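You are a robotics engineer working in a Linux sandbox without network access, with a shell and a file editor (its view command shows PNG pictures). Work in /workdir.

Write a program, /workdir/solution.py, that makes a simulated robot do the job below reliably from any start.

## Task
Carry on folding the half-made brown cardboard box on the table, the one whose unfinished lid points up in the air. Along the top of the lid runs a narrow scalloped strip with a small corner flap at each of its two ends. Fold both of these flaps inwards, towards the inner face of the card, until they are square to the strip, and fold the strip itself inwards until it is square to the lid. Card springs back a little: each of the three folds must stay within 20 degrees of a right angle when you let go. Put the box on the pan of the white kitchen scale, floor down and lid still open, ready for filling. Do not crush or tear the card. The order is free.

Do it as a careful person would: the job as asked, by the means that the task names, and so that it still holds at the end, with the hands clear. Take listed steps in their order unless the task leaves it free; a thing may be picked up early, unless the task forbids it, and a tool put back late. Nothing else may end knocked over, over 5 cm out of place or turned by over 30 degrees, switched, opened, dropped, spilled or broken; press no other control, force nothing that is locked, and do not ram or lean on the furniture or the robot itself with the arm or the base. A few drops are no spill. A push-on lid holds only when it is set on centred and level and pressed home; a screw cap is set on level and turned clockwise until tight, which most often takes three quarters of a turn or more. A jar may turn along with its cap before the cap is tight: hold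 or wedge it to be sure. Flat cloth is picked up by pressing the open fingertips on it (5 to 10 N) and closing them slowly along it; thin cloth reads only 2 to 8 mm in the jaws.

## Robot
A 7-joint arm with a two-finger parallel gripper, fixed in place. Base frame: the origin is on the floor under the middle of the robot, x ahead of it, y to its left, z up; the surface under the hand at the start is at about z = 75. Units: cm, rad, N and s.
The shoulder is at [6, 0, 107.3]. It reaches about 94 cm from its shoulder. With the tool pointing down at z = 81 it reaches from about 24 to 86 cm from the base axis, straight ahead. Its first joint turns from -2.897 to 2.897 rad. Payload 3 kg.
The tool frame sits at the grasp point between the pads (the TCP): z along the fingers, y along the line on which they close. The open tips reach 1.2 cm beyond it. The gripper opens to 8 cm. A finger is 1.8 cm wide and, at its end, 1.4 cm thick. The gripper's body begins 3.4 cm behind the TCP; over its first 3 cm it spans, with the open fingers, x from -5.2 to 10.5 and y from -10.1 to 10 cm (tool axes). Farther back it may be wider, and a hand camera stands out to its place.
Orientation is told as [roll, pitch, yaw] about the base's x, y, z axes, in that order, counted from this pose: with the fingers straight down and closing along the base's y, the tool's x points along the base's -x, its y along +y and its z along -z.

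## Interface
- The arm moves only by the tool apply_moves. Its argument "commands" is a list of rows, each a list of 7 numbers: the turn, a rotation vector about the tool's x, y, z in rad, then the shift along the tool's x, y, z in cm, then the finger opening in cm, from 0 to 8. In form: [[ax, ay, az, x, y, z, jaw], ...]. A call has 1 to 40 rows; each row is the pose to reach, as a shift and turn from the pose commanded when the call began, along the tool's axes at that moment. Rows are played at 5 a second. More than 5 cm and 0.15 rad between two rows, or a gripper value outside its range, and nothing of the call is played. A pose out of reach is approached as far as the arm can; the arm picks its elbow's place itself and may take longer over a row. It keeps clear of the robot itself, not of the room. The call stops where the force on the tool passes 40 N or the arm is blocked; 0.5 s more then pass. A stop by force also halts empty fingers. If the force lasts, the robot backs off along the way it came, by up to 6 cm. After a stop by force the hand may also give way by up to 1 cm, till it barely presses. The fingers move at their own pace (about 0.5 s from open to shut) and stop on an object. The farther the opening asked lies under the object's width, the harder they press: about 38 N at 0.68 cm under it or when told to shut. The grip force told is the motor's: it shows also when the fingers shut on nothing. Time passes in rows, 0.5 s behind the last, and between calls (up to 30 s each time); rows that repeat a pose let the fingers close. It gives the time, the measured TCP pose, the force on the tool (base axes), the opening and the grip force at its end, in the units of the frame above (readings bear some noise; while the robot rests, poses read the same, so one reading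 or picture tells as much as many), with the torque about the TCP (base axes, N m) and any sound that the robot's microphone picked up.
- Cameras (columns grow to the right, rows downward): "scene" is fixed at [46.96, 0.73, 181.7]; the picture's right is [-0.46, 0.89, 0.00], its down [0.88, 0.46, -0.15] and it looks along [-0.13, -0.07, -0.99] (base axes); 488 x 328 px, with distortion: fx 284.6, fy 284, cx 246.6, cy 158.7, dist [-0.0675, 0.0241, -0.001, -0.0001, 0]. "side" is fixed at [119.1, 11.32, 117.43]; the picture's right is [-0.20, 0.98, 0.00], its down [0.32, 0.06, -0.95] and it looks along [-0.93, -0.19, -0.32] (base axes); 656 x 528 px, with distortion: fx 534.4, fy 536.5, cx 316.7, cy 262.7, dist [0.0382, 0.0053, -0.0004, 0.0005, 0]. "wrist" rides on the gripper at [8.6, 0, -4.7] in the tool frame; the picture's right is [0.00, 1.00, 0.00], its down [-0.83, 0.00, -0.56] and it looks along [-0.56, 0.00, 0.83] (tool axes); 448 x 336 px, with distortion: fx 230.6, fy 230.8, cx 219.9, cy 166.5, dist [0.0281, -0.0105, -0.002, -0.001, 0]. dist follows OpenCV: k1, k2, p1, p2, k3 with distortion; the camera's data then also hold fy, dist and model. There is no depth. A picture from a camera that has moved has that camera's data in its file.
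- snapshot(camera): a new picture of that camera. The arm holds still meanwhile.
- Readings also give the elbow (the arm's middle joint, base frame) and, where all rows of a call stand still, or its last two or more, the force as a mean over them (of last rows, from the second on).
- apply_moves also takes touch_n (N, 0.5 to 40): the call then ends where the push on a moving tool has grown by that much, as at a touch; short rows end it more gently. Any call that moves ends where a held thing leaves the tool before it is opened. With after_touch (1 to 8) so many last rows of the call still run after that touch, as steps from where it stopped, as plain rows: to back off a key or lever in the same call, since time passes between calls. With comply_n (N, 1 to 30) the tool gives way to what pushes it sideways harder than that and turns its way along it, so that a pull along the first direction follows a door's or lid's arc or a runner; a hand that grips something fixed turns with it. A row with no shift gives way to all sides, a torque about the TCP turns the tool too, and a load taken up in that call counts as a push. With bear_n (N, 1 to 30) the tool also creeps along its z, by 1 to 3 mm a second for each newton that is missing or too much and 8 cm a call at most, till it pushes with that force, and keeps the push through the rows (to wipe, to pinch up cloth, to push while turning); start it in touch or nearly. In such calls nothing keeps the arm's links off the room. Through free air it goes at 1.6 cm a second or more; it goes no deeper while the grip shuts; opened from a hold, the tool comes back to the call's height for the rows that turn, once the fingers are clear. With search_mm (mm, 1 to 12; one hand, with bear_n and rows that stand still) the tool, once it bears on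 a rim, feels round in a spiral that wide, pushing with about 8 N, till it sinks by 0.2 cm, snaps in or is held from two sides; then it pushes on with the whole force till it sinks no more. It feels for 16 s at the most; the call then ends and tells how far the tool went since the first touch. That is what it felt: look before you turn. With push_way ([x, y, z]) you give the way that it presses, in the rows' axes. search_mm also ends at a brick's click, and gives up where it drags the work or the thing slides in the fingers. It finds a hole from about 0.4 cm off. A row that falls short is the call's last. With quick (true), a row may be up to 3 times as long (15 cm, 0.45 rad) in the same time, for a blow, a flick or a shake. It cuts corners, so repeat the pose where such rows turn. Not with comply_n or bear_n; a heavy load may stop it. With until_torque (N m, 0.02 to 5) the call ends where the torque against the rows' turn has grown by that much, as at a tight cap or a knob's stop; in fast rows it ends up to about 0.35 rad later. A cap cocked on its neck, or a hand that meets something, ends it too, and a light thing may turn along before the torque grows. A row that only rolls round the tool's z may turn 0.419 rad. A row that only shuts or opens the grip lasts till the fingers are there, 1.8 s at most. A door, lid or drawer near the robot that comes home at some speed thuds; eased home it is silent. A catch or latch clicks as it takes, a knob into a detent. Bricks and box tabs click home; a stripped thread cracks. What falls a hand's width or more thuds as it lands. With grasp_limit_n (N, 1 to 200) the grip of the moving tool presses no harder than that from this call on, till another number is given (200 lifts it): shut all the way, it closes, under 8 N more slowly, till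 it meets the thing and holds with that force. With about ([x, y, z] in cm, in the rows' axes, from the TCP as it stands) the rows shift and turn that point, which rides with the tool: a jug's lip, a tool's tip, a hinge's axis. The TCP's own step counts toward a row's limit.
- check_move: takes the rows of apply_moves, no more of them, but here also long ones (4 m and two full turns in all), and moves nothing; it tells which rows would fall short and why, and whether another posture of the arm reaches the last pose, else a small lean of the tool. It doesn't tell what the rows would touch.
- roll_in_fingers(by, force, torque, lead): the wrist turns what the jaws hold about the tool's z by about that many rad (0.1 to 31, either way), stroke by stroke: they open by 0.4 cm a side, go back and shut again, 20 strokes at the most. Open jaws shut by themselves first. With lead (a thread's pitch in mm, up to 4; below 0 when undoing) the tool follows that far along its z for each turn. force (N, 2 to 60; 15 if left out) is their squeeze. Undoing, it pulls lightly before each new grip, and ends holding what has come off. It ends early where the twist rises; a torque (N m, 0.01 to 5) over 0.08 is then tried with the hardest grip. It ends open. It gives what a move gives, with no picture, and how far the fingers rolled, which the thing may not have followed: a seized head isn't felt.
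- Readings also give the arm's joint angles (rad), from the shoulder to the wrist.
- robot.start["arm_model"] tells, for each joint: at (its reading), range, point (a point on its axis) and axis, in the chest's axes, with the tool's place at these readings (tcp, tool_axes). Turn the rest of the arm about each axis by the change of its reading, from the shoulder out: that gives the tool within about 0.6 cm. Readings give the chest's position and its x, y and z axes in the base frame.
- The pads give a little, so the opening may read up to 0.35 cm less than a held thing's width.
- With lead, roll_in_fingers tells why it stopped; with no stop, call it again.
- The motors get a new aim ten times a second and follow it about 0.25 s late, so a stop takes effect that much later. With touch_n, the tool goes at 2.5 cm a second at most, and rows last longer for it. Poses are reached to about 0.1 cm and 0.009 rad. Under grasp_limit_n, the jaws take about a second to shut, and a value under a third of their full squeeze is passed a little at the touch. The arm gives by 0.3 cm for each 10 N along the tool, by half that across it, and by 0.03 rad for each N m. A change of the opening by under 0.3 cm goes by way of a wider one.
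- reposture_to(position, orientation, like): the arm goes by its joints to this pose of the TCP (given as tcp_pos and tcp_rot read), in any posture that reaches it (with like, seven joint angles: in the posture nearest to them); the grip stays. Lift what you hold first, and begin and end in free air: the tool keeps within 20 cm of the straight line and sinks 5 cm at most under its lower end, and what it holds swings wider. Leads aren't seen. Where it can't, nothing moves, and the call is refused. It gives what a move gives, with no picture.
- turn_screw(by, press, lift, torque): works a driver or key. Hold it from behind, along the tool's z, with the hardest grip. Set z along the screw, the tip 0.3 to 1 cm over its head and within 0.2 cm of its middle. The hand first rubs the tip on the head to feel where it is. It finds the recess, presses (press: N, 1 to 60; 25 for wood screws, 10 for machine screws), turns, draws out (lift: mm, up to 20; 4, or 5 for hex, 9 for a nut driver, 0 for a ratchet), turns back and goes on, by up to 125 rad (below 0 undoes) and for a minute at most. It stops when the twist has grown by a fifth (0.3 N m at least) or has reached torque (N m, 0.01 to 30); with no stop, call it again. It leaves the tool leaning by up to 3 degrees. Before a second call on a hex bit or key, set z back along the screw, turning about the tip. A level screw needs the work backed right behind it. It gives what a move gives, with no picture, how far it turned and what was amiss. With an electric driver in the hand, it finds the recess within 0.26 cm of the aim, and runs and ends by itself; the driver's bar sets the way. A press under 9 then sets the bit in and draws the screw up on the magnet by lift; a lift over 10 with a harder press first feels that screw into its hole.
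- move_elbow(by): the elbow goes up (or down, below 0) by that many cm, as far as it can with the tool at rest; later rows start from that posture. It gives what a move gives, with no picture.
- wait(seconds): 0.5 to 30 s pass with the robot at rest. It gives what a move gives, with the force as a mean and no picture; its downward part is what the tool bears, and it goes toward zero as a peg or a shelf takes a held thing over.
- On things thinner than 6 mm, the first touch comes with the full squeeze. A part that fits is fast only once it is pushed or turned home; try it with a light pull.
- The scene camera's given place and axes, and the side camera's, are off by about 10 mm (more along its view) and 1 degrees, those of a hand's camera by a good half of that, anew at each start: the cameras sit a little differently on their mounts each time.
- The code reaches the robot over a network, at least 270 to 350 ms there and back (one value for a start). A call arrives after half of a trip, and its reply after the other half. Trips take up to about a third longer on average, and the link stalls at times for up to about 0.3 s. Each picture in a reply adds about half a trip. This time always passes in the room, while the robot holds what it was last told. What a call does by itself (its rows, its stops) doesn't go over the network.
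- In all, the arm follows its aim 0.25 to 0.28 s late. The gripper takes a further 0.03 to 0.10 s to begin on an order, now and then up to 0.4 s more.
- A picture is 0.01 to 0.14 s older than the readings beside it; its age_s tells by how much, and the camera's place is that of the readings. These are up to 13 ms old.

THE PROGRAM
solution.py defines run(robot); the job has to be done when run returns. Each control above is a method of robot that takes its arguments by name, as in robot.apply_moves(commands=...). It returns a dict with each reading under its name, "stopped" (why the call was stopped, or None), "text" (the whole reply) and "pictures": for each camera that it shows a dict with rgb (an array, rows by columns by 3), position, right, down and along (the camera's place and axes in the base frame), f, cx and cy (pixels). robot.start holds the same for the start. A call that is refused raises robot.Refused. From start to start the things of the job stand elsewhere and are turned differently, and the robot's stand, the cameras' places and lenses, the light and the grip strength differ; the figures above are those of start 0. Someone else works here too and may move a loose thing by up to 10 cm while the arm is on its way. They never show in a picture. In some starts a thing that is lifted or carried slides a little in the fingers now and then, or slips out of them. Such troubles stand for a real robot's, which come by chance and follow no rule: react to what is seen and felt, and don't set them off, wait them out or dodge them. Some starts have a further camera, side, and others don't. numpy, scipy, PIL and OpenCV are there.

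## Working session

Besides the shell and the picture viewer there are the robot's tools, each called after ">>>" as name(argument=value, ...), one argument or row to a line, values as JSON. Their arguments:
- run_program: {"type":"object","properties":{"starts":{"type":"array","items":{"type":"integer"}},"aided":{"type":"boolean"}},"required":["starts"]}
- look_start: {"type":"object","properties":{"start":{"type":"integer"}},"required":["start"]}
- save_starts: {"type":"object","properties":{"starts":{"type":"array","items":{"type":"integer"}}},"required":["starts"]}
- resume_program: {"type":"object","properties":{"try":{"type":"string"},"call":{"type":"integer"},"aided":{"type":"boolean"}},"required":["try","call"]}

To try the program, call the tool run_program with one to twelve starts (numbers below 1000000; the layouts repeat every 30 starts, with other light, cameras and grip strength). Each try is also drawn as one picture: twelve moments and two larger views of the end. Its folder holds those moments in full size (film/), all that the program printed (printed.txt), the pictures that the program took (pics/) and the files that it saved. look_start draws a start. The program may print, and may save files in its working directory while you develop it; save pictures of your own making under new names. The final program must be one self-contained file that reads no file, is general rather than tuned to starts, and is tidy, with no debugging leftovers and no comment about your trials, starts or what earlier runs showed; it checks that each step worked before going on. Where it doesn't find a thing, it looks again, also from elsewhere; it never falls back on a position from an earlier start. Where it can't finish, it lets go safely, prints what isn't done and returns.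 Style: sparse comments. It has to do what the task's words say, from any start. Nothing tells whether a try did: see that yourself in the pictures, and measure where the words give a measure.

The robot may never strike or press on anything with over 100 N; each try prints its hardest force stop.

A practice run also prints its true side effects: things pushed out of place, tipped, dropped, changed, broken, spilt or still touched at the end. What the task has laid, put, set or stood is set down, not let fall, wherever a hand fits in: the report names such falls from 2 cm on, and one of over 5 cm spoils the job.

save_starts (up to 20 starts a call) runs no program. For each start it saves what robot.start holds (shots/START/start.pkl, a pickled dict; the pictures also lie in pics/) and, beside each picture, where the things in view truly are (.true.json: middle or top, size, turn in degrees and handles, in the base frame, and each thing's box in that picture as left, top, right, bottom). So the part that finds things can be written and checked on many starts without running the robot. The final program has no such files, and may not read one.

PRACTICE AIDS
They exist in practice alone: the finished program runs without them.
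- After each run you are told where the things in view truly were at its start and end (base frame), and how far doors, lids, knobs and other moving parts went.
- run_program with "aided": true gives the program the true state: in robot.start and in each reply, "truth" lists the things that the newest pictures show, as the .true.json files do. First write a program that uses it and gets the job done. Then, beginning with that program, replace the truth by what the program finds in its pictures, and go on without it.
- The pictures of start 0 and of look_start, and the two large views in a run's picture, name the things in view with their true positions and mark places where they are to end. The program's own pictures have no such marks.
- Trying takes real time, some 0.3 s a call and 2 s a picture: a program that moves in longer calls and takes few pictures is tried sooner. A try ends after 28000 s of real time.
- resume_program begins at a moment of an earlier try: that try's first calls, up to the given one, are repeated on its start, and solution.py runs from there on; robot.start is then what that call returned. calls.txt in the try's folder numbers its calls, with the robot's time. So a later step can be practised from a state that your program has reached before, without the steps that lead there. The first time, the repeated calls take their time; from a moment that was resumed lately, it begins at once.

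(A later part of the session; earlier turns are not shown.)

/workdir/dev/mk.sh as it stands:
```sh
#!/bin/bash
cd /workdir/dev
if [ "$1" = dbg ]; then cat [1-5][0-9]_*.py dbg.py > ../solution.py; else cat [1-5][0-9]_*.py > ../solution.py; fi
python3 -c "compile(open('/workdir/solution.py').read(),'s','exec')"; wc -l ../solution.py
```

```bash
cd /workdir/dev; cat 30_box.py 35_fit.py 40_scale.py
```

```text
# ---------------------------------------------------------------- the box

X, Y, Z, YAW, ROLL, PITCH, WALL, LID, STRIP, FLAP_L, FLAP_R, SKIRT_L, SKIRT_R = range(13)
FLAP = {-1: FLAP_L, 1: FLAP_R}
SKIRT = {-1: SKIRT_L, 1: SKIRT_R}
HALF_DEPTH, HALF_WIDTH, HEIGHT = 6.0, 8.0, 7.0
BACK_HALF, LID_HALF, STRIP_HALF = 7.85, 8.35, 8.2
LID_LENGTH, STRIP_WIDTH = 12.3, 4.2


def half_made(x, y, yaw):
    return np.array([x, y, TABLE, yaw, 0, 0, *deg([-10.5, 0, 30, 10, 10, 0, 0])])


def box_axes(box):
    return turn([box[ROLL], box[PITCH], 0]) @ turn(box[YAW] * UP)


def panel_frames(box):
    """For each panel an origin on its crease, the way across the crease and the way along it."""
    ex, ey, ez = box_axes(box).T
    frames = {"floor": (box[:3], ex, ey),
              "front": (box[:3] + HALF_DEPTH * ex, ez, ey)}
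    origin, lean = box[:3] - HALF_DEPTH * ex, 0.0
    for name, joint, length in (("back", WALL, HEIGHT), ("lid", LID, LID_LENGTH), ("strip", STRIP, 0)):
        lean += box[joint]
        across = np.sin(lean) * ex + np.cos(lean) * ez
        frames[name] = origin, across, ey
        origin = origin + length * across
    for side in (-1, 1):
        frames["side", side] = box[:3] + side * HALF_WIDTH * ey, ez, ex
        for name, parent, half, angle in (("tab", "back", BACK_HALF, deg(93)),
                                          ("skirt", "lid", LID_HALF, box[SKIRT[side]]),
                                          ("flap", "strip", STRIP_HALF, box[FLAP[side]])):
            origin, along, _ = frames[parent]
            across = np.cos(angle) * side * ey + np.sin(angle) * np.cross(ey, along)
            frames[name, side] = origin + side * half * ey, across, along
    return frames


def changed(box, joint, angle):
    box = box.copy()
    box[joint] = angle
    return box


def scallops(start, end, count):
    return [(4.0 + 0.45 * (1 - (2 * (t % 1) - 1) ** 2), start + (end - start) * t / count)
            for t in np.linspace(0, count, 6 * count + 1)]


def oblong(start, end, half):
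    return [(start, -half), (end, -half), (end, half), (start, half)]


class Panel:
    """A flat piece of card with points along its outline; `plain` sides are no visible edges."""

    def __init__(self, name, outline, spacing, plain=(), weight=1.0):
        self.name, self.outline, self.weight = name, np.array(outline, float), weight
        points, ways = [], []
        for i, (a, b) in enumerate(zip(self.outline, np.roll(self.outline, -1, 0))):
            n = max(1, round(np.linalg.norm(b - a) / spacing))
            if i not in [k % len(outline) for k in plain]:
                points += [a + (b - a) * (k + 0.5) / n for k in range(n)]
                ways += [unit(b - a)] * n
        self.points, self.ways = np.reshape(points, (-1, 2)), np.reshape(ways, (-1, 2))
        self.raster = np.zeros((300, 300), np.uint8)
        cv2.fillPoly(self.raster, [np.int32(np.round(self.outline * 10 + 150))], 1)


FLAP_OUTLINE = [(0, 0.1), (3.9, 0.15), (4.3, 0.7), (4.48, 1.6), (4.35, 2.6), (3.95, 3.5), (3.0, 4.05),
                (1.5, 4.25), (0, 4.0)]
PANELS = [Panel("floor", oblong(-HALF_DEPTH, HALF_DEPTH, HALF_WIDTH), 0.8, weight=0.6),
          Panel("front", oblong(0, HEIGHT, HALF_WIDTH), 0.7, plain=[3]),
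          Panel("back", oblong(0, HEIGHT, BACK_HALF), 0.7, plain=[1, 3], weight=0.6),
          Panel("lid", oblong(0, LID_LENGTH, LID_HALF), 0.6, plain=[0, 2, 3]),
          Panel("strip", [(0, -STRIP_HALF), *scallops(-STRIP_HALF, STRIP_HALF, 5), (0, STRIP_HALF)], 0.5, plain=[-1])]
for _side in (-1, 1):
    PANELS += [Panel(("side", _side), oblong(0, HEIGHT, HALF_DEPTH), 0.7, plain=[2, 3]),
               Panel(("tab", _side), [(0, 0.2), (5.6, 0.2), (5.6, 3.8), (4.3, 3.8), (4.3, 6.9), (0, 6.9)], 0.7,
                     plain=[0, 1, 2, 3, 5], weight=0.5),
               Panel(("skirt", _side), [(0, 0.1), *scallops(0.15, 12.15, 4), (0, 12.2)], 0.5, plain=[-1]),
               Panel(("flap", _side), FLAP_OUTLINE, 0.4, plain=[-1])]
OWNER = np.concatenate([[i] * len(panel.points) for i, panel in enumerate(PANELS)]).astype(int)
EDGE_POINTS = np.vstack([panel.points for panel in PANELS])
EDGE_WAYS = np.vstack([panel.ways for panel in PANELS])
EDGE_WEIGHT = np.array([panel.weight for panel in PANELS])[OWNER]


def placed(box):
    """Origin and the two axes of every panel, as one array."""
    frames = panel_frames(box)
    return np.array([frames[panel.name] for panel in PANELS])


def edge_points(frames, local=EDGE_POINTS):
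    return frames[OWNER, 0] + np.einsum("ni,nij->nj", local, frames[OWNER, 1:])


def hidden(points, frames, eye):
    """Which points lie behind card as seen from the eye."""
    rays, behind = points - eye, np.zeros(len(points), bool)
    for panel, (origin, u, v) in zip(PANELS, frames):
        normal = np.cross(u, v)
        slope = rays @ normal
        t = ((origin - eye) @ normal) / np.where(np.abs(slope) < 1e-9, 1e-9, slope)
        cell = np.clip((eye - origin + t[:, None] * rays) @ np.array([u, v]).T * 10 + 150.5, 0, 299).astype(int)
        behind |= (t > 0) & (t < 0.985) & (panel.raster[cell[:, 1], cell[:, 0]] > 0)
    return behind


def silhouette(view, frames, mount):
    mask = np.zeros(view.rgb.shape[:2], np.uint8)
    corners = [frame[0] + panel.outline @ frame[1:] for panel, frame in zip(PANELS, frames)]
    pixels = np.int32(view.project(np.vstack(corners), mount) * 16)
    for polygon in np.split(pixels, np.cumsum([len(c) for c in corners])[:-1]):
        cv2.fillPoly(mask, [polygon], 1, shift=4)
    return mask


# ---------------------------------------------------------------- finding the box

MOUNT_SPREAD = np.array([0.5, 0.5, 0.5, 0.009, 0.009, 0.009])
NO_ERROR = np.zeros(6)
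FLAT_SPREAD = np.array([5, 5, 0.02, 0.5, 0.002, 0.002, *deg([6, 4, 10, 10, 10, 2, 2])])
LOOSE_SPREAD = np.array([5, 5, 1.0, 0.5, 0.1, 0.1, *FLAT_SPREAD[WALL:]])
AT_REST = [ROLL, PITCH, LID, SKIRT_L, SKIRT_R]
TOP = np.array([panel.name == "strip" or panel.name[0] == "flap" for panel in PANELS])[OWNER]


def inner_points(box):
    """Points spread over the walls and the lid."""
    points = []
    for panel, frame in zip(PANELS, placed(box)):
        if panel.name in ("front", "back", "lid", "strip") or panel.name[0] in ("side", "skirt"):
            low, high = panel.outline.min(0) + 0.8, panel.outline.max(0) - 0.8
            axes = [np.linspace(a, b, max(2, round((b - a) / 2.5) + 1)) for a, b in zip(low, high)]
            points.append(frame[0] + np.stack(np.meshgrid(*axes), -1).reshape(-1, 2) @ frame[1:])
    return np.vstack(points)


def overlap(views, box, mount):
    """Agreement of the box's silhouettes with the card in the pictures; 1 is all card."""
    frames, gain = placed(box), 0.0
    for view in views:
        inside = silhouette(view, frames, mount) > 0
        weight = 23.0 * (view.focal[0] / np.linalg.norm(frames[2, 0] + 8 * UP - view.origin)) ** 2 * 12
        gain += ((2 * view.card[inside] - 1 + view.glare[inside]).clip(max=1) @ view.free[inside]) / weight
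    return gain / len(views)


def climb(score, start, steps, rounds=3):
    """Pattern search along the given steps, halving them each round."""
    best, top = start, score(start)
    for scale in 0.5 ** np.arange(rounds):
        for _ in range(8):
            before = top
            for step in steps:
                for trial in (best + scale * step, best - scale * step):
                    value = score(trial)
                    if value > top:
                        best, top = trial, value
                        break
            if top == before:
                break
    return best, top


def rough_boxes(views, mount, shape, centre, radius, count):
    """Places, best first, where a box with the folds of `shape` fills the card seen in the views."""
    cell, margin = 1.25, 14
    reach = int(radius / cell) + margin
    ticks = cell * np.arange(-reach, reach + 1)
    ground = np.stack([*np.meshgrid(centre[0] + ticks, centre[1] + ticks), np.zeros((len(ticks),) * 2)], -1)
    shape = np.array([0, 0, shape[Z], 0, 0, 0, *shape[WALL:]])
    points = inner_points(shape)
    storey = np.round(points[:, 2] / cell).astype(int)
    volume = {}
    for k in set(storey):
        pixels = [view.project(ground + k * cell * UP, mount) for view in views]
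        volume[k] = sum(sample((view.card - 0.35) * view.free, p) for view, p in zip(views, pixels))
    size = len(ticks) - 2 * margin
    yaws = deg(np.arange(0, 360, 10))
    scores = np.zeros((len(yaws), size, size), np.float32)
    for layer, yaw in zip(scores, yaws):
        cells = np.clip(np.round(points @ turn(yaw * UP).T / cell).astype(int) + margin, 0, 2 * margin)
        for (i, j, _), k in zip(cells, storey):
            layer += volume[k][j:j + size, i:i + size]
    places = ground[margin:-margin, margin:-margin]
    distance = np.hypot(places[..., 0], places[..., 1])
    scores[:, (distance < 22) | (distance > 95)] = -np.inf
    peaks = np.argwhere((scores == ndimage.maximum_filter(scores, (7, 5, 5), mode=("wrap", "nearest", "nearest"))) & (scores > 0))
    peaks = peaks[np.argsort(-scores[tuple(peaks.T)])[:count]]
    steps = np.eye(13)[[X, Y, YAW]] * [[1.0], [1.0], [0.1]]
    found = [climb(lambda b: overlap(views, b, mount), np.array([*places[j, i, :2], shape[Z], yaws[k], *shape[ROLL:]]),
                   steps, 2) for k, j, i in peaks]
    return sorted(found, key=lambda pair: -pair[1])


class Edges:
    """The box's visible edge points in one view, each with the nearest good edge in the picture."""

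    def __init__(self, view, box, mount, reach, wanted=None):
        frames = placed(box)
        points = edge_points(frames)
        pixels = view.project(points, mount)
        tangent = view.project(edge_points(frames, EDGE_POINTS + 0.1 * EDGE_WAYS), mount) - pixels
        tangent /= np.linalg.norm(tangent, axis=1, keepdims=True) + 1e-9
        normal = tangent[:, ::-1] * [1, -1]
        mask = silhouette(view, frames, mount).astype(np.float32)
        ahead, behind = sample(mask, np.stack([pixels + 2.2 * normal, pixels - 2.2 * normal])) > 0.5
        normal[ahead & ~behind] *= -1
        keep = (ahead | behind) & (sample(view.free, pixels[None])[0] > 0.99)
        keep &= ~hidden(points, frames, view.eye(mount)) & (True if wanted is None else wanted)
        self.view, self.index, self.reach = view, np.flatnonzero(keep), reach
        self.normal, self.outer = normal[keep], (ahead != behind)[keep]
        self.weight = EDGE_WEIGHT[keep] * np.where(self.outer, 1.0, 0.4)
        self.target, self.strength = pixels[keep], np.zeros(keep.sum())
        if not keep.any():
            return

        offsets = np.arange(-reach - 4, reach + 5.0)
        line = pixels[keep, None] + offsets[:, None] * self.normal[:, None]
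        profile = sum(sample(view.features, line + k * tangent[keep, None]) for k in (-1, 0, 1)) / 3
        slope = np.linalg.norm(profile[:, 4:-2] - profile[:, 2:-4], axis=2)
        left, middle, right = slope[:, :-2], slope[:, 1:-1], slope[:, 2:]
        red = profile[:, 1:, 1] + profile[:, :-1, 1]
        drop = (red[:, 1:-6] - red[:, 6:-1]) / 2
        inside = sample(view.card, line)[:, 2:-6]
        gate = np.where(self.outer[:, None], np.clip(np.abs(drop) / 0.6, 0, 1) * (0.2 + 0.8 * inside), 1)
        good = gate * middle / (middle + 0.4) * (middle >= left) * (middle >= right)
        good *= sample(view.free, line)[:, 4:-4]
        where = offsets[4:-4] + 0.5 * (left - right) / np.minimum(left - 2 * middle + right, -1e-6)
        near = good * np.exp(-0.5 * (offsets[4:-4] / (0.6 * reach)) ** 2)
        pick = np.arange(len(line)), near.argmax(1)
        self.strength = good[pick]
        self.offset = np.where(self.strength > 0, where[pick], 0)
        self.target = pixels[keep] + self.offset[:, None] * self.normal

    def residuals(self, points, mount):
        return np.sum((self.view.project(points[self.index], mount) - self.target) * self.normal, 1)

    def support(self):
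        """From 0 to 1 for each point: how well an edge in the picture bears it out."""
        if not len(self.index):
            return self.strength
        return np.clip(self.strength / 0.5, 0, 1) * np.exp(-2 * (self.offset / self.reach) ** 2)


def refine(views, box, spread, mount, mount_information, reaches, at_rest=AT_REST):
    """Fit the box and the camera's mount to the edges. Returns both, and their information matrix."""
    state = np.concatenate([box, mount])
    mean = changed(state, at_rest, 0)
    prior = np.zeros((19, 19))
    prior[:13, :13], prior[13:, 13:] = np.diag(spread ** -2.0), mount_information
    for reach in reaches:
        edges = [Edges(view, state[:13], state[13:], reach) for view in views]
        weight = np.concatenate([e.weight * e.strength for e in edges]) * 0.25

        def residuals(s):
            points = edge_points(placed(s[:13]))
            return np.concatenate([e.residuals(points, s[13:]) for e in edges])

        r = residuals(state)
        jacobian = np.column_stack([(residuals(state + d) - r) / 1e-4 for d in 1e-4 * np.eye(19)])
        step = np.zeros(19)
        for _ in range(5):
            w = weight / (1 + ((r + jacobian @ step) / max(0.7, 0.25 * reach)) ** 2)
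            information = prior + jacobian.T @ (w[:, None] * jacobian)
            step = np.linalg.solve(information, prior @ (mean - state) - jacobian.T @ (w * r))
        state = state + step
    return state[:13], state[13:], information


def outline_match(view, box, mount, reach=3):
    """Share of the box's silhouette that the picture bears out."""
    edges = Edges(view, box, mount, reach)
    return edges.support()[edges.outer].sum() / max(edges.outer.sum(), 25)


def evidence(views, box, mount, wanted=None):
    edges = [Edges(view, box, mount, 3, wanted) for view in views]
    return sum(e.weight @ (e.support() - 0.3) for e in edges) / len(views) + 250 * overlap(views, box, mount)


def leaned(box, angle):
    """The box with its back wall at this angle, moved so that the top of its lid stays in place."""
    trial = changed(box, [ROLL, PITCH, WALL, LID, STRIP], [0, 0, angle, 0, box[WALL:FLAP_L].sum() - angle])
    trial[:2] += (panel_frames(box)["strip"][0] - panel_frames(trial)["strip"][0])[:2]
    return trial


def scan_folds(views, box, mount):
    """Try the whole range of the back wall and of each of the three folds."""
    def best(trials, wanted=None):
        return max([box] + trials, key=lambda trial: evidence(views, trial, mount, wanted))

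    box = best([leaned(box, angle) for angle in deg(np.arange(-32, 5, 3))])
    box = best([changed(box, [STRIP, FLAP_L, FLAP_R], [angle, flaps, flaps])
                for angle in deg(np.arange(0, 100, 6)) for flaps in deg([10, 90])], TOP)
    for joint, limit in ((FLAP_L, 130), (FLAP_R, 130), (STRIP, 100)):
        box = best([changed(box, joint, angle) for angle in deg(np.arange(-10, limit, 7))], TOP)
    return box


def fit_box(views, guess, spread, mount, mount_information):
    """The best fit of the box near the guess, whatever its folds and however it is turned."""
    fits = []
    for box in [guess] + [box for box, _ in rough_boxes(views, mount, guess, guess, 20, 3)]:
        box, error, information = refine(views, box, spread, mount, mount_information, [14, 10, 7, 5])
        for _ in range(3):
            before, box = box, scan_folds(views, box, error)
            settled = np.abs(box - before)[WALL:].max() < deg(8)
            box, error, information = refine(views, box, spread, error, mount_information, [5, 3, 3, 3])
            if settled:
                break
        fits.append((box, error, information))
        if min(outline_match(view, box, error) for view in views) > 0.78:
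            break
    return max(fits, key=lambda fit: evidence(views, *fit[:2]))


# ---------------------------------------------------------------- finding the scale

# A scale is [x, y, yaw]: the middle of its pan and the way from there to its display.
PAN = TABLE + 1.8
WARMTH, REDNESS, BRIGHTNESS = range(3)


def scale_probes():
    """Pairs of points on and beside the scale; the second shows more of the tone than the first."""
    probes = []
    for x in np.linspace(-7.0, 10.6, 12):
        probes += [((x, 7.8 * s), (x, 9.2 * s), WARMTH, 1.0) for s in (-1, 1)]
    for y in np.linspace(-6.3, 6.3, 9):
        probes += [((12.1, y), (13.5, y), WARMTH, 1.0), ((-8.4, y), (-9.8, y), WARMTH, 1.0)]
    for y in (-2.3, -0.8, 0.8, 2.3):
        probes += [((10.0, y), (8.3, y), REDNESS, 1.0), ((10.6, y), (12.1, y), REDNESS, 1.0)]
    probes += [((10.3, 2.4 * s), (10.3, 3.7 * s), REDNESS, 1.0) for s in (-1, 1)]
    for way in ((1, 0), (0, 1), (-1, 0), (0, -1)):
        probes.append(((10.4, 5.5) + 0.45 * np.array(way), (10.4, 5.5) + 1.7 * np.array(way), BRIGHTNESS, 2.0))
    first, second, tone, weight = zip(*probes)
    return np.pad(np.array([first, second]), ((0, 0), (0, 0), (0, 1))), np.array(tone), np.array(weight)


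PROBES, PROBE_TONE, PROBE_WEIGHT = scale_probes()


def pan_centre(scale):
    return np.array([scale[0], scale[1], PAN])


def scale_mask(view, mount, box):
    """The pixels that can show the scale or the table round it."""
    usable = view.free * (view.light > 25) * (np.abs(view.red - view.table_red) < 0.3)
    if box is not None:
        usable *= 1 - cv2.dilate(silhouette(view, placed(box), mount), np.ones((5, 5), np.uint8))
    return usable.astype(np.float32)


def scale_match(views, masks, scale, mount):
    """The weight of the probes that bear the scale out, and of all those in sight, per view."""
    points = pan_centre(scale) + PROBES @ turn(scale[2] * UP).T
    agreed = seen = 0.0
    for view, mask in zip(views, masks):
        pixels = view.project(points, mount)
        first, second = sample(view.tones, pixels)[:, np.arange(len(PROBE_TONE)), PROBE_TONE]
        weight = PROBE_WEIGHT * sample(mask, pixels).min(0)
        agreed, seen = agreed + weight @ np.tanh(second - first), seen + weight.sum()
    return agreed / len(views), seen / len(views)


def settle_scale(views, masks, scale, mount):
    return climb(lambda s: scale_match(views, masks, s, mount)[0], scale, np.diag([0.6, 0.6, 0.04]))


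def find_scales(views, mount, box, centre, radius, count):
    """Places for the scale, best first, each with the weight of the probes that bear it out."""
    masks = [scale_mask(view, mount, box) for view in views]
    cell, margin = 0.4, 42
    size = 2 * int(radius / cell / 2) + 1
    ticks = cell * (np.arange(2 * (size + margin) - 1) - size - margin + 1)
    ground = np.stack([*np.meshgrid(centre[0] + ticks, centre[1] + ticks), np.full((len(ticks),) * 2, PAN)], -1)
    yaws = deg(np.arange(0, 360, 6))
    scores = np.zeros((len(yaws), size, size), np.float32)
    for view, mask in zip(views, masks):
        pixels = view.project(ground, mount)
        tones = np.where(sample(mask, pixels) > 0.9, sample(view.tones, pixels).transpose(2, 0, 1), np.nan)
        for layer, yaw in zip(scores, yaws):
            cells = np.round(PROBES @ turn(yaw * UP).T / cell).astype(int) + margin
            for pair, tone, weight in zip(cells.transpose(1, 0, 2), PROBE_TONE, PROBE_WEIGHT):
                first, second = (tones[tone, j:j + 2 * size:2, i:i + 2 * size:2] for i, j, _ in pair)
                rise = second - first
                layer += np.where(rise == rise, weight * rise.clip(-1, 1), 0)
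    peaks = np.argwhere(scores == ndimage.maximum_filter(scores, (7, 7, 7), mode=("wrap", "nearest", "nearest")))
    peaks = peaks[np.argsort(-scores[tuple(peaks.T)])[:count]]
    found = [settle_scale(views, masks, np.array([*ground[margin + 2 * j, margin + 2 * i, :2], yaws[k]]), mount)
             for k, j, i in peaks]
    return sorted(found, key=lambda pair: -pair[1])
```

```bash
cd /workdir/dev; cat 45_plan.py 50_job.py
```

```text
# ---------------------------------------------------------------- paths of the hand

SQUARE = deg(90)
SPRING_BACK = deg(13)
LID_GIVE = deg(4)
CARRY_HEIGHT = TABLE + 3.3
WAY_IN = [(19, 6), (3, 6), (2.7, 2.8), (0.3, 2.8), (0, 0)]


def leaning_out(place, lean):
    """The way down, leant away from the shoulder for more reach."""
    return np.sin(lean) * level(bearing(place - SHOULDER)) - np.cos(lean) * UP


def view_pose(centre, heading, out):
    """The wrist camera 40 cm above the centre and `out` cm aside; far away, the tool leans outwards."""
    way = centre - SHOULDER
    R = turn((bearing(way) + heading) * UP) @ TOOL_DOWN
    p = centre + (out - 8.6) * R[:, 0] + 35.3 * UP
    lean = turn(np.cross(level(bearing(way)), UP) * np.clip((np.hypot(*way[:2]) - 55) / 55, 0, 0.4))
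    pivot = centre + 15 * UP
    return within_reach((pivot + lean @ (p - pivot), lean @ R))


def overhang(box):
    """How far the top of the lid leans out behind the box."""
    return (panel_frames(box)["back"][0] - panel_frames(box)["strip"][0]) @ box_axes(box)[:, 0]


def righting_paths(box):
    """From behind, ease the top of the lid forward with the shut fingers till it stands over the back wall."""
    def pose(share, flip, lean, back=0.0, lift=0.0):
        origin, across, along = panel_frames(changed(box, WALL, box[WALL] + share * swing))["strip"]
        rise = max(STRIP_WIDTH * across[2] - 2.8, -1.2)
        tip = origin + rise * (across / across[2] if rise > 0 else UP) - (0.9 + back) * level(box[YAW])
        z = leaning_out(origin, lean)
        return tip - 1.2 * z + lift * UP, tool_axes(z, flip * along)

    swing = np.arcsin(np.clip((overhang(box) - 0.6) / (HEIGHT + LID_LENGTH), 0, 1))
    return [[pose(0, flip, lean, 2.5, 6), pose(0, flip, lean, 2.5), pose(0, flip, lean, 0.6)]
            + [pose(share, flip, lean) for share in np.linspace(0, 1, 20)]
            + [pose(1, flip, lean, back) for back in np.linspace(0.4, 2.4, 6)]
            for lean in (0, 0.15) for flip in (1, -1)]


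def flap_paths(box, side):
    """Come down along the crease, pinch the flap, and swing it past square and back."""
    def pose(angle, flip, slant, height, lift):
        origin, across, along = panel_frames(changed(box, FLAP[side], angle))["flap", side]
        z = np.sin(slant) * across - np.cos(slant) * along
        return origin + height * along + 2.9 * across + lift * UP, tool_axes(z, flip * np.cross(across, along))

    start = box[FLAP[side]]
    beyond = SPRING_BACK * np.sign(SQUARE - start)
    angles = [start, *np.linspace(start, SQUARE + beyond, 28), *np.linspace(SQUARE + beyond, SQUARE, 4)]
    # The slight lift keeps the lid taut, so that it does not buckle.
    return [[pose(start, flip, slant, 7.5, 0), pose(start, flip, slant, 3.0, 0)]
            + [pose(angle, flip, slant, 3.0, 0.5) for angle in angles]
            for slant in (0, 0.25, -0.25) for flip in (1, -1)]


def strip_paths(box):
    """Lay the shut fingertips on the strip's free edge and follow its arc down, as the lid bows forward."""
    def pose(share, flip, lean, lift):
        angles = box[LID] + share * LID_GIVE, box[STRIP] + share * (SQUARE + deg(1) - box[STRIP])
        origin, across, along = panel_frames(changed(box, [LID, STRIP], angles))["strip"]
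        z = leaning_out(origin, lean)
        return origin + STRIP_WIDTH * across - 1.2 * z + lift * UP, tool_axes(z, flip * along)

    return [[pose(0, flip, lean, 5.0), pose(0, flip, lean, 0.7)]
            + [pose(share, flip, lean, 0) for share in np.linspace(0, 1, 18)]
            for lean in (0, 0.15) for flip in (1, -1)]


def fold_paths(box, joint):
    return strip_paths(box) if joint == STRIP else flap_paths(box, 1 if joint == FLAP_R else -1)


def wall_grip(box, flip):
    """The hand's pose on the middle of the front wall."""
    ex, _, ez = box_axes(box).T
    return box[:3] + HALF_DEPTH * ex + (HEIGHT - 1) * ez, tool_axes(-ez, flip * ex)


def way_in(box, flip):
    """Down in front of the wall, clear of the strip's overhang, and then onto the wall."""
    grip, ahead = wall_grip(box, flip), level(box[YAW])
    return [shifted(grip, up * UP + out * ahead) for up, out in WAY_IN]


def standing(box, place, yaw):
    return changed(box, [X, Y, Z, YAW, ROLL, PITCH], [*place, yaw, 0, 0])


def carry_path(box, goal, flip):
    """The way in, the carry at a low height, and the way out."""
    swing = wrap(goal[YAW] - box[YAW])
    over = [standing(box, [*(box[:2] + t * (goal[:2] - box[:2])), CARRY_HEIGHT], box[YAW] + swing * min(1, t / 0.7))
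            for t in np.linspace(0, 1, 11)]
    return way_in(box, flip) + [wall_grip(b, flip) for b in over] + way_in(goal, flip)[::-1]


# ---------------------------------------------------------------- the job

FOLDS = {FLAP_R: "the right corner flap", FLAP_L: "the left corner flap", STRIP: "the strip"}
RIGHTING, PLACING = "righting", "placing"
NEAR_SPREAD = np.array([2, 2, 0.05, 0.2, 0.005, 0.005, *deg([1, 1, 1.5, 2, 2, 1, 1])])
CARD_READING = 0.033


class NotFound(Exception):
    pass


class Job:
    def __init__(self, robot):
        self.robot, self.arm = robot, Arm(robot)
        self.mount, self.mount_information = NO_ERROR, np.diag(MOUNT_SPREAD ** -2.0)
        self.box = self.scale = None
        self.views = []

    # ---- looking

    def view(self, camera="wrist"):
        picture = self.robot.snapshot(camera=camera)["pictures"][camera]
        return View(picture, self.arm.width if camera == "wrist" else None)

    def overviews(self, with_start):
        """One picture of the table after another, each with its camera's mount error."""
        if with_start:
            yield View(self.robot.start["pictures"]["scene"]), NO_ERROR
        for camera in ("scene", "side"):
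            if camera in self.robot.start["pictures"]:
                yield self.view(camera), NO_ERROR
        for way in (-0.8, 0.0, 0.8):
            self.arm.travel(from_polar([32.0, way, TABLE + 48, 0, 0, 0]), jaw=8)
            yield self.view("scene"), NO_ERROR
            yield self.view(), self.mount

    def look_round(self, centre, out):
        poses = [view_pose(centre, heading, out) for heading in (-1.2, 0.8, 2.8)]
        views = []
        for pose in poses[::-1] if to_polar(self.arm.pose)[3] > HEADING_MID else poses:
            self.arm.travel(pose, jaw=8)
            views.append(self.view())
        return views

    def box_guesses(self):
        known = self.box
        if known is not None:
            yield known
        shape = half_made(0, 0, 0) if known is None else changed(known, Z, TABLE)
        for view, mount in self.overviews(known is None):
            box, score = (rough_boxes([view], mount, shape, np.array([30.0, 0.0]), 90, 8) or [(None, 0)])[0]
            if score > 0.2:
                yield box

    def survey(self):
        """Measure the box afresh, from three sides. The first time also calibrates the camera."""
        first = self.box is None
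        for guess in self.box_guesses():
            for _ in range(3):
                views = self.look_round(guess[:3] - 4 * level(guess[YAW]), 14)
                box, mount, information = fit_box(views, guess, FLAT_SPREAD if first else LOOSE_SPREAD,
                                                  self.mount, self.mount_information)
                matches = [outline_match(view, box, mount) for view in views]
                if min(matches) > 0.55 and np.linalg.norm(box[:2] - guess[:2]) < 6:
                    self.box, self.views = box, views
                    if first:
                        self.mount = mount
                        self.mount_information = np.linalg.inv(2 * np.linalg.inv(information)[13:, 13:])
                    return
                if max(matches) < 0.45:
                    break
                guess = box
        raise NotFound("the box can't be made out")

    def confirm_box(self):
        """Make sure, from where the hand is, that the box still stands as it was measured."""
        view = self.view()
        box, mount, _ = refine([view], self.box, NEAR_SPREAD, self.mount, self.mount_information, [20, 12, 7, 4], [])
        shift = np.linalg.norm(placed(box)[:, 0] - placed(self.box)[:, 0], axis=1).max()
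        if shift > 0.9 or outline_match(view, box, mount, 5) < 0.45:
            raise Setback("the box is not where it was")

    def scale_in(self, views, guess):
        """The scale as the views show it near the guess, or None."""
        scale, agreed = find_scales(views, self.mount, self.box, guess, 14, 5)[0]
        masks = [scale_mask(view, self.mount, self.box) for view in views]
        seen = scale_match(views, masks, scale, self.mount)[1]
        return scale if agreed > max(0.58 * seen, 10) else None

    def scale_guesses(self):
        known, self.scale = self.scale, None
        if known is not None:
            yield known
        for view, mount in self.overviews(known is None):
            scale, agreed = find_scales([view], mount, None, np.array([35.0, 0.0]), 75, 10)[0]
            if agreed > 26:
                yield scale

    def locate_scale(self):
        for guess in self.scale_guesses():
            self.scale = self.scale_in(self.look_round(pan_centre(guess), 20), guess)
            if self.scale is not None:
                return
        raise NotFound("the scale can't be made out")

    def scale_is_under(self, box):
        """Whether the end of the scale shows beside the held box, where it should."""
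        views = [self.view()]
        masks = [scale_mask(views[0], self.mount, box)]
        scale, agreed = settle_scale(views, masks, self.scale, self.mount)
        seen = scale_match(views, masks, scale, self.mount)[1]
        return seen < 6 or (agreed > 0.4 * seen and np.linalg.norm(scale[:2] - self.scale[:2]) < 2)

    # ---- handling

    def approach(self, poses):
        if self.arm.follow(poses, step=1.5, touch=3.0):
            raise Setback("the hand met something on its way in")

    def bear(self, poses):
        if self.arm.follow(poses, step=2, swing=0.05, touch=4.0):
            raise Setback("the box met something on its way")

    def holding(self):
        """Whether there is card between the shut fingers; it is barely thicker than the reading's noise."""
        readings = [self.arm.width]
        while len(readings) < 5 and abs(np.mean(readings) - CARD_READING) < 0.025:
            self.arm.read(self.robot.wait(seconds=0.5))
            readings.append(self.arm.width)
        return np.mean(readings) > CARD_READING

    def pinch(self):
        self.arm.grip(0)
        if not self.holding():
            raise Setback("the fingers shut on nothing")

    def right_lid(self):
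        """The back wall is not locked: leaning back, it would fall over when the box is handled."""
        arm = self.arm
        path = arm.choose(righting_paths(self.box), jaw=0)
        self.confirm_box()
        try:
            self.approach(path[1:3])
            arm.follow(path[3:])
        finally:
            arm.follow([shifted(arm.pose, 6 * UP)], step=1.5)

    def fold_flap(self, joint):
        arm = self.arm
        path = arm.choose(fold_paths(self.box, joint), jaw=5)
        self.confirm_box()
        try:
            self.approach(path[1:2])
            self.confirm_box()
            self.pinch()
            self.box = changed(self.box, joint, SQUARE)
            arm.follow(path[2:])
        finally:
            arm.grip(max(arm.jaw, 3))
            arm.follow([shifted(arm.pose, -5 * arm.pose[1][:, 2])], step=2)

    def fold_strip(self):
        arm = self.arm
        path = arm.choose(fold_paths(self.box, STRIP), jaw=0)
        self.confirm_box()
        try:
            self.box = changed(self.box, STRIP, deg(84))
            arm.follow(path[1:], step=1.5)
        finally:
            arm.follow([shifted(arm.pose, 6 * UP)], step=1)

    def set_down(self, height):
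        """Lower the held box till it stands; `height` is where its floor is expected to meet something."""
        arm = self.arm
        floor = arm.pose[0][2] - (HEIGHT - 1)
        if floor > height + 1.0:
            if arm.follow([shifted(arm.pose, (height + 1.0 - floor) * UP)], step=0.4, touch=2.5):
                return
        floor = arm.pose[0][2] - (HEIGHT - 1)
        arm.follow([shifted(arm.pose, (TABLE - 0.4 - floor) * UP)], step=0.12, touch=2.5)

    def goals(self):
        """Ways for the box to stand square on the scale. Those that leave its open folds in reach come first."""
        goals = [standing(self.box, pan_centre(self.scale), self.scale[2] + k * SQUARE) for k in (0, 2, 1, 3)]
        goals[:2] = sorted(goals[:2], key=lambda goal: abs(wrap(goal[YAW] - self.box[YAW])))
        return sorted(goals, key=lambda goal: sum(not any(feasible(path, 1.5) for path in fold_paths(goal, joint))
                                                  for joint in self.open_folds()))

    def place(self):
        arm, box = self.arm, self.box
        self.locate_scale()
        plans = [(carry_path(box, goal, flip), goal) for goal in self.goals() for flip in (1, -1)]
        path = arm.choose([path for path, _ in plans], jaw=8)
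        goal = next(goal for other, goal in plans if other is path)
        entry, carry = path[:len(WAY_IN)], path[len(WAY_IN):-len(WAY_IN)]
        facing = np.sign(entry[-1][1][:, 1] @ level(box[YAW]))
        self.confirm_box()
        height = box[Z]
        try:
            self.approach(entry[1:2])
            self.confirm_box()
            self.approach(entry[2:])
            self.pinch()
            self.bear(carry)
            if not self.scale_is_under(changed(goal, Z, CARRY_HEIGHT)):
                self.bear(carry[::-1])
                raise Setback("the scale is not where it was")
            height = PAN
        finally:
            ahead = level(bearing(facing * arm.pose[1][:, 1]))
            if arm.jaw == 0:
                self.box = standing(box, [*(arm.pose[0] - HALF_DEPTH * ahead)[:2], height], bearing(ahead))
                if self.holding():
                    self.set_down(height)
                arm.grip(8)
            out = (arm.pose[0] - self.box[:3]) @ ahead - HALF_DEPTH
            arm.follow([shifted(arm.pose, up * UP + (far - out) * ahead) for up, far in WAY_IN[::-1] if far > out - 0.5],
                       step=2)

    # ---- the order of work

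    def on_pan(self):
        box = self.box
        if self.scale is None or abs(box[Z] - PAN) > 0.7 or np.hypot(box[ROLL], box[PITCH]) > deg(4):
            return False
        scale = self.scale_in(self.views, self.scale)
        self.scale = self.scale if scale is None else scale
        return np.linalg.norm(box[:2] - self.scale[:2]) < 2.0

    def open_folds(self):
        """Flaps are best put right before the strip comes down."""
        strip_down = self.box[STRIP] > deg(60)
        limits = {joint: deg(16 if strip_down else 9) for joint in FOLDS} | {STRIP: deg(14)}
        return [joint for joint in FOLDS if abs(self.box[joint] - SQUARE) > limits[joint]]

    def open_steps(self):
        return [RIGHTING] * int(overhang(self.box) > 2.3) + self.open_folds() + [PLACING] * (not self.on_pan())

    def work(self):
        """Look, do the next open step, and look again. Returns the steps that are not done."""
        actions = {RIGHTING: self.right_lid, FLAP_R: lambda: self.fold_flap(FLAP_R),
                   FLAP_L: lambda: self.fold_flap(FLAP_L), STRIP: self.fold_strip, PLACING: self.place}
        tries, too_far = dict.fromkeys(actions, 0), set()
        steps = list(actions)
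        for _ in range(24):
            try:
                self.survey()
                steps = self.open_steps()
                step = next((step for step in steps if tries[step] < 5 and step not in too_far), None)
                if step is None:
                    break
                tries[step] += 1
                actions[step]()
                if step == PLACING:
                    too_far.clear()
            except OutOfReach:
                too_far |= {step} if step in (RIGHTING, PLACING) else {step, STRIP}
            except Setback as setback:
                print(f"Looking again, as {setback}.")
            except NotFound as trouble:
                print(f"Stopping, as {trouble}.")
                break
        return [step for step in steps if step != RIGHTING]


def run(robot):
    steps = Job(robot).work()
    for step in steps:
        print("Not done:", f"folding {FOLDS[step]} square." if step in FOLDS else "putting the box on the scale's pan.")
    if not steps:
        print("Done: the three folds are square and the box stands on the scale.")
```

```bash
cd /workdir/dev; cat dbg.py ld.py t3.py t14.py t16.py; ls /workdir /workdir/tries 2>/dev/null | head -80
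```

```text
import pickle, time, sys
np.set_printoptions(precision=2, suppress=True, linewidth=200)
class Rec:
    def __init__(s, robot):
        s.r = robot; s.start = robot.start; s.Refused = robot.Refused; s.T = {}; s.log = []; s.n = 0; s.last = None; s.o = robot.start; s.note(robot.start, 'start'); s.job = None
    def note(s, o, name):
        for t in o.get('truth') or []: s.T[t['name']] = dict(t, n=s.n)
        if 't' in o: s.o = o
        if s.T:
            cur = np.array([*s.T.get('half-folded box', {}).get('centre', [0, 0, 0]), *s.T.get('kitchen scale pan', {}).get('top', [0, 0, 0])])
            if s.last is not None and np.abs(cur - s.last).max() > 1.5 and s.o.get('grip_width', 8) > 1: print('  # moved', s.n, name, 't', s.o.get('t'), s.last, '->', cur, 'tcp', s.o.get('tcp_pos'))
            s.last = cur
        if o.get('stopped') and 'as much as was asked' not in o['stopped']: print('  # stopped', s.n, 't', o.get('t'), o['stopped'], 'w', o.get('grip_width'))
        return o
    def __getattr__(s, n):
        def call(**k):
            s.n += 1
            o = s.note(getattr(s.r, n)(**k), n)
            if n == 'snapshot':
                j = s.job; fr = sys._getframe(2)
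                s.log.append(dict(n=s.n, tag=fr.f_code.co_name + '<' + fr.f_back.f_code.co_name + '<' + fr.f_back.f_back.f_code.co_name, cam=k['camera'], pic=o['pictures'][k['camera']], pose=j.arm.pose, width=j.arm.width,
                                  box=s.box(), scale=s.scale(), est=j.box, est_scale=j.scale, mount=j.mount, MI=j.mount_information))
            if n == 'check_move' and 'fall short' in o['text']: print('  # check', o['text'][:150])
            return o
        return call
    def scale(s):
        p = s.T.get('kitchen scale pan')
        return p and np.array([*p['top'][:2], deg(p['yaw'] - 90)])
    def box(s):
        T = s.T
        if 'half-folded box' not in T: return None
        b = T['half-folded box']; g = lambda n, d: T[n]['now'] if n in T else d
        return np.array([*b['centre'], deg(b['yaw']), 0, 0, *deg([g('back wall', 79.5) - 90, g('lid panel', 0), g('front lid skirt', 30), g('left lid corner flap', 10), g('right lid corner flap', 10), g('left lid skirt', 0), g('right lid skirt', 0)])])
def _show(b): return '%s yaw %.0f tilt %s ang %s' % (b[:3].round(1), np.degrees(wrap(b[3])), np.degrees(b[4:6]).round(0), np.degrees(b[6:11]).round(0))
def _hook(name, after):
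    plain = getattr(Job, name)
    def f(self, *a):
        try: out = plain(self, *a)
        except Exception as e:
            after(self, a, e); raise
        after(self, a, out); return out
    setattr(Job, name, f)
def _survey(j, a, out):
    if isinstance(out, Exception): return
    t = j.robot.box(); e = ''
    if t is not None: d = j.box - t; e = 'err %.1f %.0f' % (np.abs(d[:3]).max(), np.abs(np.degrees(d[8:11])).max())
    print('S', j.robot.n, *np.degrees(j.box[6:11]).round().astype(int), e, 'm %.2f' % min(outline_match(v, j.box, j.mount) for v in j.views))
_hook('survey', _survey)
_hook('pinch', lambda j, a, o: j.arm.width < .05 and print('  pinch', j.robot.n, j.arm.width))
_hook('locate_scale', lambda j, a, o: print('  scale', j.robot.n, None if j.scale is None or j.robot.scale() is None else np.linalg.norm((j.scale - j.robot.scale())[:2]).round(1)))
_hook('set_down', lambda j, a, o: print('  down', j.robot.n, j.arm.pose[0][2].round(2)))
_hook('scale_is_under', lambda j, a, o: print('  hover', j.robot.n, o, j.robot.T and (j.robot.T['half-folded box']['tilt'], j.robot.T['half-folded box']['foot_top_z'])))
_plain_run = run
def run(robot):
    r = Rec(robot); init = Job.__init__
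    def f(self, robot): init(self, robot); r.job = self
    Job.__init__ = f
    try: _plain_run(r)
    finally:
        Job.__init__ = init
        pickle.dump(dict(start=dict(robot.start), log=r.log), open('rec.pkl', 'wb'))
import pickle, json, glob, sys, os, numpy as np, cv2
np.set_printoptions(precision=2, suppress=True, linewidth=200)
for f in sorted(glob.glob('/workdir/dev/[1-5][0-9]_*.py')): exec(compile(open(f).read(), f, 'exec'))
def shot(n):
    d = pickle.load(open(f'/workdir/shots/{n}/start.pkl', 'rb')); T = {}
    for f in glob.glob(f'/workdir/shots/{n}/pics/*.true.json'):
        for t in json.load(open(f))['things']: T[t['name']] = t
    b = T['half-folded box']; v = np.array(T['right lid corner flap']['handles'][0]) - T['left lid corner flap']['handles'][0]
    yaw = deg(b['yaw']); yaw += np.clip(wrap(bearing(v) - np.pi / 2 - yaw), -.008, .008)
    return d, T, half_made(*b['centre'][:2], yaw)
def rec(name): return pickle.load(open(glob.glob(f'/workdir/runs/{name}/rec.pkl')[0], 'rb'))
def save(ims, cols, name='/tmp/a.png'):
    ims = [np.clip(i, 0, 255).astype(np.uint8) for i in ims]; ims = [np.dstack([i] * 3) if i.ndim == 2 else i for i in ims]
    h, w = ims[0].shape[:2]; ims = [cv2.resize(i, (w, h)) for i in ims]
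    while len(ims) % cols: ims.append(np.zeros_like(ims[0]))
    cv2.imwrite(name, np.vstack([np.hstack(ims[i:i + cols]) for i in range(0, len(ims), cols)])[..., ::-1])
M0 = np.zeros(6)
from ld import *
import time
def overlay(v,box,mount,k=2):
    im=cv2.resize(np.clip(v.rgb,0,255).astype(np.uint8),None,fx=k,fy=k,interpolation=cv2.INTER_CUBIC); e=Edges(v,box,mount,3); px=v.project(edge_points(placed(box))[e.index],mount)
    for p,s,o in zip(px,e.support(),e.outer): cv2.circle(im,tuple(np.int32(((p+.5)*k-.5)*16)),20,((0,0,255) if o else (0,255,255)) if s>.5 else (255,0,255),-1,shift=4)
    return im
def surveys(name):
    L=rec(name)['log']; out=[]
    for tag in('s0','f1','f-1','strip','end'):
        l=[x for x in L if x['tag']==tag]
        if len(l)==3: out.append((tag,[View(x['pic'],x['width']) for x in l],l[-1]['box']))
    return out
def err(b,t):
    d=b-t; d[YAW]=wrap(d[YAW]); C=panel_frames(b)['strip'][0]-panel_frames(t)['strip'][0]
    return 'xyz %s yaw %5.1f ang %s C %s'%(d[:3],np.degrees(d[3]),np.degrees(d[6:11]).round(1),box_axes(t).T@C)
if __name__=='__main__':
  ims=[]
  for name in ('009_start9','009_start19'):
    for tag,V,t in surveys(name):
        t0=time.time()
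        b,m,I=refine(V,t,FLAT_SPREAD,M0,np.diag(MOUNT_SPREAD**-2),[14,10,7,5,3,3,3])
        print(name,tag,err(b,t),'m',m[:3],np.degrees(m[3:]),[round(outline_match(v,b,m),2) for v in V],round(overlap(V,b,m),2),round(time.time()-t0,1))
        if (name,tag) in(('009_start9','s0'),('009_start19','strip')): ims+=[overlay(v,b,m)[:520,150:750] for v in V]
  save(ims,3)
exec(open('ld.py').read())
R=rec(sys.argv[1])
for e in R['log']:
    if int(sys.argv[2])<=e['n']<=int(sys.argv[3]):
        b=e['box']; rel=box_axes(b).T@(e['pose'][0]-b[:3]); 
        print(e['n'],e['tag'][:24],'pol',to_polar(e['pose'])[[0,3]].round(1),'rel',rel.round(1),b[:3],np.degrees(b[[3,6,7,8]]).round())
exec(open('ld.py').read())
ims=[]
def probes(im,v,scale,mount,mask):
    pts=pan_centre(scale)+PROBES@turn(scale[2]*UP).T; px=v.project(pts,mount)
    a,b=sample(v.tones,px)[:,np.arange(len(PROBE_TONE)),PROBE_TONE]; w=sample(mask,px).min(0)
    for p,q,k,d in zip(px[0],px[1],w,np.tanh(b-a)):
        if k>.5: cv2.line(im,tuple(np.int32(p)),tuple(np.int32(q)),(0,200,0) if d>.4 else (255,0,0),2)
for name in ['027_start14','027_start12','027_start25','027_start7']:
    for e in rec(name)['log']:
        if e['tag'].startswith('scale_is'):
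            v=View(e['pic'],e['width']); b=e['box'].copy(); b[WALL:]=e['est'][WALL:]
            m=scale_mask(v,e['mount'],b); s,ag=settle_scale([v],[m],e['est_scale'],e['mount'])
            print(name,e['n'],ag,scale_match([v],[m],s,e['mount']),s-e['est_scale'],v.table_red)
            im=v.rgb.copy(); probes(im,v,s,e['mount'],m); ims.append(im)
for name in ['013_start12','013_start7','020_start25']:
    L=[e for e in rec(name)['log'] if e['cam']=='wrist' and e['box'][WALL]<-1 and 'survey' in e['tag']]
    print(name,[e['n'] for e in L]); ims.append(View(L[1]['pic']).rgb)
save(ims,3)
/workdir:
dev
geo.py
pics
runs
shots
solution.py
start0
summ.py
```

```bash
cd /workdir/dev && ./mk.sh && cp ../solution.py old/solution_v27_clean.py
```

```text
1032 ../solution.py
```

>>> run_program(
  starts=[2,9],
)

```text
start 2: the program ran to its end; ended at 626 s after 218 calls; force stops 0; side effects: none; picture: runs/033_start2/film.png
truly, at the start (base frame, cm): right lid corner flap middle [46.0, -31.5, 95.9], turned to 10.0 degrees (shut 90.0, open 0.0); left lid corner flap middle [66.1, -36.5, 95.9], turned to 10.0 degrees (shut 90.0, open 0.0); front lid skirt middle [55.9, -34.3, 96.0], turned to 30.0 degrees (shut 90.0, open 0.0); half-folded box middle [58.1, -25.8, 75.0], turned 76.0 degrees; kitchen scale pan top [74.5, 15.0, 76.8], turned -90.0 degrees; lid right locking tongue middle [45.5, -32.1, 92.2], turned to -0.0 degrees (shut 11.0, open 0.0); right lid skirt middle [45.9, -31.3, 87.5], turned to -0.0 degrees (shut 90.0, open 0.0); lid panel middle [56.0, -34.0, 88.0], turned to -0.0 degrees (shut 90.0, open 0.0); lid left locking tongue middle [66.2, -37.3, 92.2], turned to -0.0 degrees (shut 11.0, open 0.0); front right locking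 tongue middle [51.7, -20.6, 79.6], turned to 25.0 degrees (shut 25.0, open 0.0); front right corner flap middle [51.3, -20.9, 78.5], turned to 90.0 degrees (shut 90.0, open 0.0); front wall middle [59.6, -20.0, 78.5], turned to 90.0 degrees (shut 90.0, open 0.0); right wall middle [50.3, -23.9, 78.3], turned to 90.0 degrees (shut 90.0, open 0.0); back right locking tongue middle [49.5, -27.3, 79.4], turned to -0.0 degrees (shut 25.0, open 0.0); left lid skirt middle [66.3, -36.4, 87.5], turned to -0.0 degrees (shut 90.0, open 0.0); back right corner flap middle [49.7, -27.8, 78.8], turned to 93.0 degrees (shut 90.0, open 0.0)
truly, at the end (base frame, cm): right lid corner flap middle [83.3, 6.5, 94.1], turned to 89.2 degrees (shut 90.0, open 0.0); left lid corner flap middle [83.7, 22.9, 94.1], turned to 90.5 degrees (shut 90.0, open 0.0); front lid skirt middle [84.4, 14.7, 96.1], turned to 83.5 degrees (shut 90.0, open 0.0); half-folded box middle [74.8, 14.9, 76.8], turned 179.0 degrees; kitchen scale pan top [74.5, 15.0, 76.8], turned -90.0 degrees; lid left locking tongue middle [86.0, 25.3, 93.5], turned to -0.0 degrees (shut 11.0, open 0.0); lid panel middle [84.6, 14.7, 89.4], turned to 1.5 degrees (shut 90.0, open 0.0); lid right locking tongue middle [85.6, 4.1, 93.5], turned to -0.0 degrees (shut 11.0, open 0.0); left lid skirt middle [84.7, 25.3, 89.0], turned to -0.1 degrees (shut 90.0, open 0.0); front left locking tongue middle [71.4, 22.5, 81.4], turned to 25.0 degrees (shut 25.0, open 0.0); right lid skirt middle [84.3, 4.2, 89.0], turned to -0.1 degrees (shut 90.0, open 0.0); front wall middle [68.8, 15.1, 80.3], turned to 90.0 degrees (shut 90.0, open 0.0); front left corner flap middle [71.8, 22.8, 80.3], turned to 90.0 degrees (shut 90.0, open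 0.0); front right locking tongue middle [71.1, 7.6, 81.4], turned to 25.0 degrees (shut 25.0, open 0.0); back left locking tongue middle [78.4, 22.9, 81.2], turned to -0.0 degrees (shut 25.0, open 0.0); left wall middle [74.9, 22.9, 80.1], turned to 90.0 degrees (shut 90.0, open 0.0)
truly, parts that move: right lid corner flap turns from 90 (shut) to 0 (open) degrees: 10 at the start, 10 to 91.2 on the way, 89.2 at the end; left lid corner flap turns from 90 (shut) to 0 (open) degrees: 10 at the start, 10 to 91.7 on the way, 90.5 at the end; front lid skirt turns from 90 (shut) to 0 (open) degrees: 30 at the start, 28.2 to 91.3 on the way, 83.5 at the end; lid right locking tongue turns from 11 (shut) to 0 (open) degrees: -0 at the start, -0 to -0 on the way, -0 at the end; right lid skirt turns from 90 (shut) to 0 (open) degrees: -0 at the start, -0.1 to -0 on the way, -0.1 at the end; lid panel turns from 90 (shut) to 0 (open) degrees: -0 at the start, -0.6 to 13.9 on the way, 1.5 at the end; lid left locking tongue turns from 11 (shut) to 0 (open) degrees: -0 at the start, -0 to -0 on the way, -0 at the end; front right locking tongue turns from 25 (shut) to 0 (open) degrees: 25 at the start, 25 to 25 on the way, 25 at the end
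Looking again, as the box is not where it was.
Looking again, as the box is not where it was.
Looking again, as the box is not where it was.
Done: the three folds are square and the box stands on the scale.

start 9: the program ran to its end; ended at 353 s after 129 calls; force stops 0; side effects: none; picture: runs/033_start9/film.png
truly, at the start (base frame, cm): right lid corner flap middle [56.3, 17.2, 95.9], turned to 10.0 degrees (shut 90.0, open 0.0); left lid corner flap middle [37.8, 26.4, 95.9], turned to 10.0 degrees (shut 90.0, open 0.0); front lid skirt middle [47.2, 22.1, 96.0], turned to 30.0 degrees (shut 90.0, open 0.0); half-folded box middle [43.3, 14.2, 75.0], turned -116.0 degrees; kitchen scale pan top [41.5, 55.7, 76.8], turned -45.0 degrees; lid right locking tongue middle [56.9, 17.8, 92.2], turned to -0.0 degrees (shut 11.0, open 0.0); right lid skirt middle [56.5, 17.0, 87.5], turned to -0.0 degrees (shut 90.0, open 0.0); front right locking tongue middle [48.5, 7.8, 79.6], turned to 25.0 degrees (shut 25.0, open 0.0); lid panel middle [47.0, 21.8, 88.0], turned to -0.0 degrees (shut 90.0, open 0.0); front right corner flap middle [49.0, 8.0, 78.5], turned to 90.0 degrees (shut 90.0, open 0.0); right wall middle [50.5, 10.7, 78.3], turned to 90.0 degrees (shut 90.0, open 0.0); front wall middle [40.7, 8.8, 78.5], turned to 90.0 degrees (shut 90.0, open 0.0); back right corner flap middle [52.0, 14.4, 78.8], turned to 93.0 degrees (shut 90.0, open 0.0); left lid skirt middle [37.6, 26.3, 87.5], turned to -0.0 degrees (shut 90.0, open 0.0); back wall middle [46.3, 20.2, 78.5], turned to 79.5 degrees (shut 90.0, open 0.0); front left corner flap middle [35.0, 14.9, 78.5], turned to 90.0 degrees (shut 90.0, open 0.0)
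truly, at the end (base frame, cm): right lid corner flap middle [50.1, 52.7, 94.3], turned to 91.3 degrees (shut 90.0, open 0.0); left lid corner flap middle [38.5, 64.3, 94.3], turned to 90.7 degrees (shut 90.0, open 0.0); front lid skirt middle [44.5, 58.7, 96.4], turned to 81.4 degrees (shut 90.0, open 0.0); half-folded box middle [41.6, 55.7, 76.8], turned -135.0 degrees; kitchen scale pan top [41.5, 55.7, 76.8], turned -45.0 degrees; lid left locking tongue middle [38.5, 67.7, 94.3], turned to -0.0 degrees (shut 11.0, open 0.0); lid panel middle [46.1, 60.3, 90.0], turned to 4.4 degrees (shut 90.0, open 0.0); lid right locking tongue middle [53.6, 52.7, 94.3], turned to -0.0 degrees (shut 11.0, open 0.0); left lid skirt middle [38.6, 67.7, 89.5], turned to -0.1 degrees (shut 90.0, open 0.0); right lid skirt middle [53.6, 52.9, 89.5], turned to -0.1 degrees (shut 90.0, open 0.0); front left locking tongue middle [33.8, 58.5, 81.4], turned to 25.0 degrees (shut 25.0, open 0.0); front wall middle [37.3, 51.5, 80.3], turned to 90.0 degrees (shut 90.0, open 0.0); front left corner flap middle [33.9, 59.1, 80.3], turned to 90.0 degrees (shut 90.0, open 0.0); back left locking tongue middle [38.4, 63.9, 81.2], turned to -0.0 degrees (shut 25.0, open 0.0); left wall middle [35.9, 61.4, 80.1], turned to 90.0 degrees (shut 90.0, open 0.0); front right locking tongue middle [44.4, 48.0, 81.4], turned to 25.0 degrees (shut 25.0, open 0.0)
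truly, parts that move: right lid corner flap turns from 90 (shut) to 0 (open) degrees: 10 at the start, 10 to 92.4 on the way, 91.3 at the end; left lid corner flap turns from 90 (shut) to 0 (open) degrees: 10 at the start, 10 to 91.7 on the way, 90.7 at the end; front lid skirt turns from 90 (shut) to 0 (open) degrees: 30 at the start, 30 to 91.3 on the way, 81.4 at the end; lid right locking tongue turns from 11 (shut) to 0 (open) degrees: -0 at the start, -0 to -0 on the way, -0 at the end; right lid skirt turns from 90 (shut) to 0 (open) degrees: -0 at the start, -0.1 to -0 on the way, -0.1 at the end; front right locking tongue turns from 25 (shut) to 0 (open) degrees: 25 at the start, 25 to 25 on the way, 25 at the end; lid panel turns from 90 (shut) to 0 (open) degrees: -0 at the start, -0 to 14.6 on the way, 4.4 at the end; front right corner flap turns from 90 (shut) to 0 (open) degrees: 90 at the start, 89.9 to 90 on the way, 89.9 at the end
Done: the three folds are square and the box stands on the scale.
```

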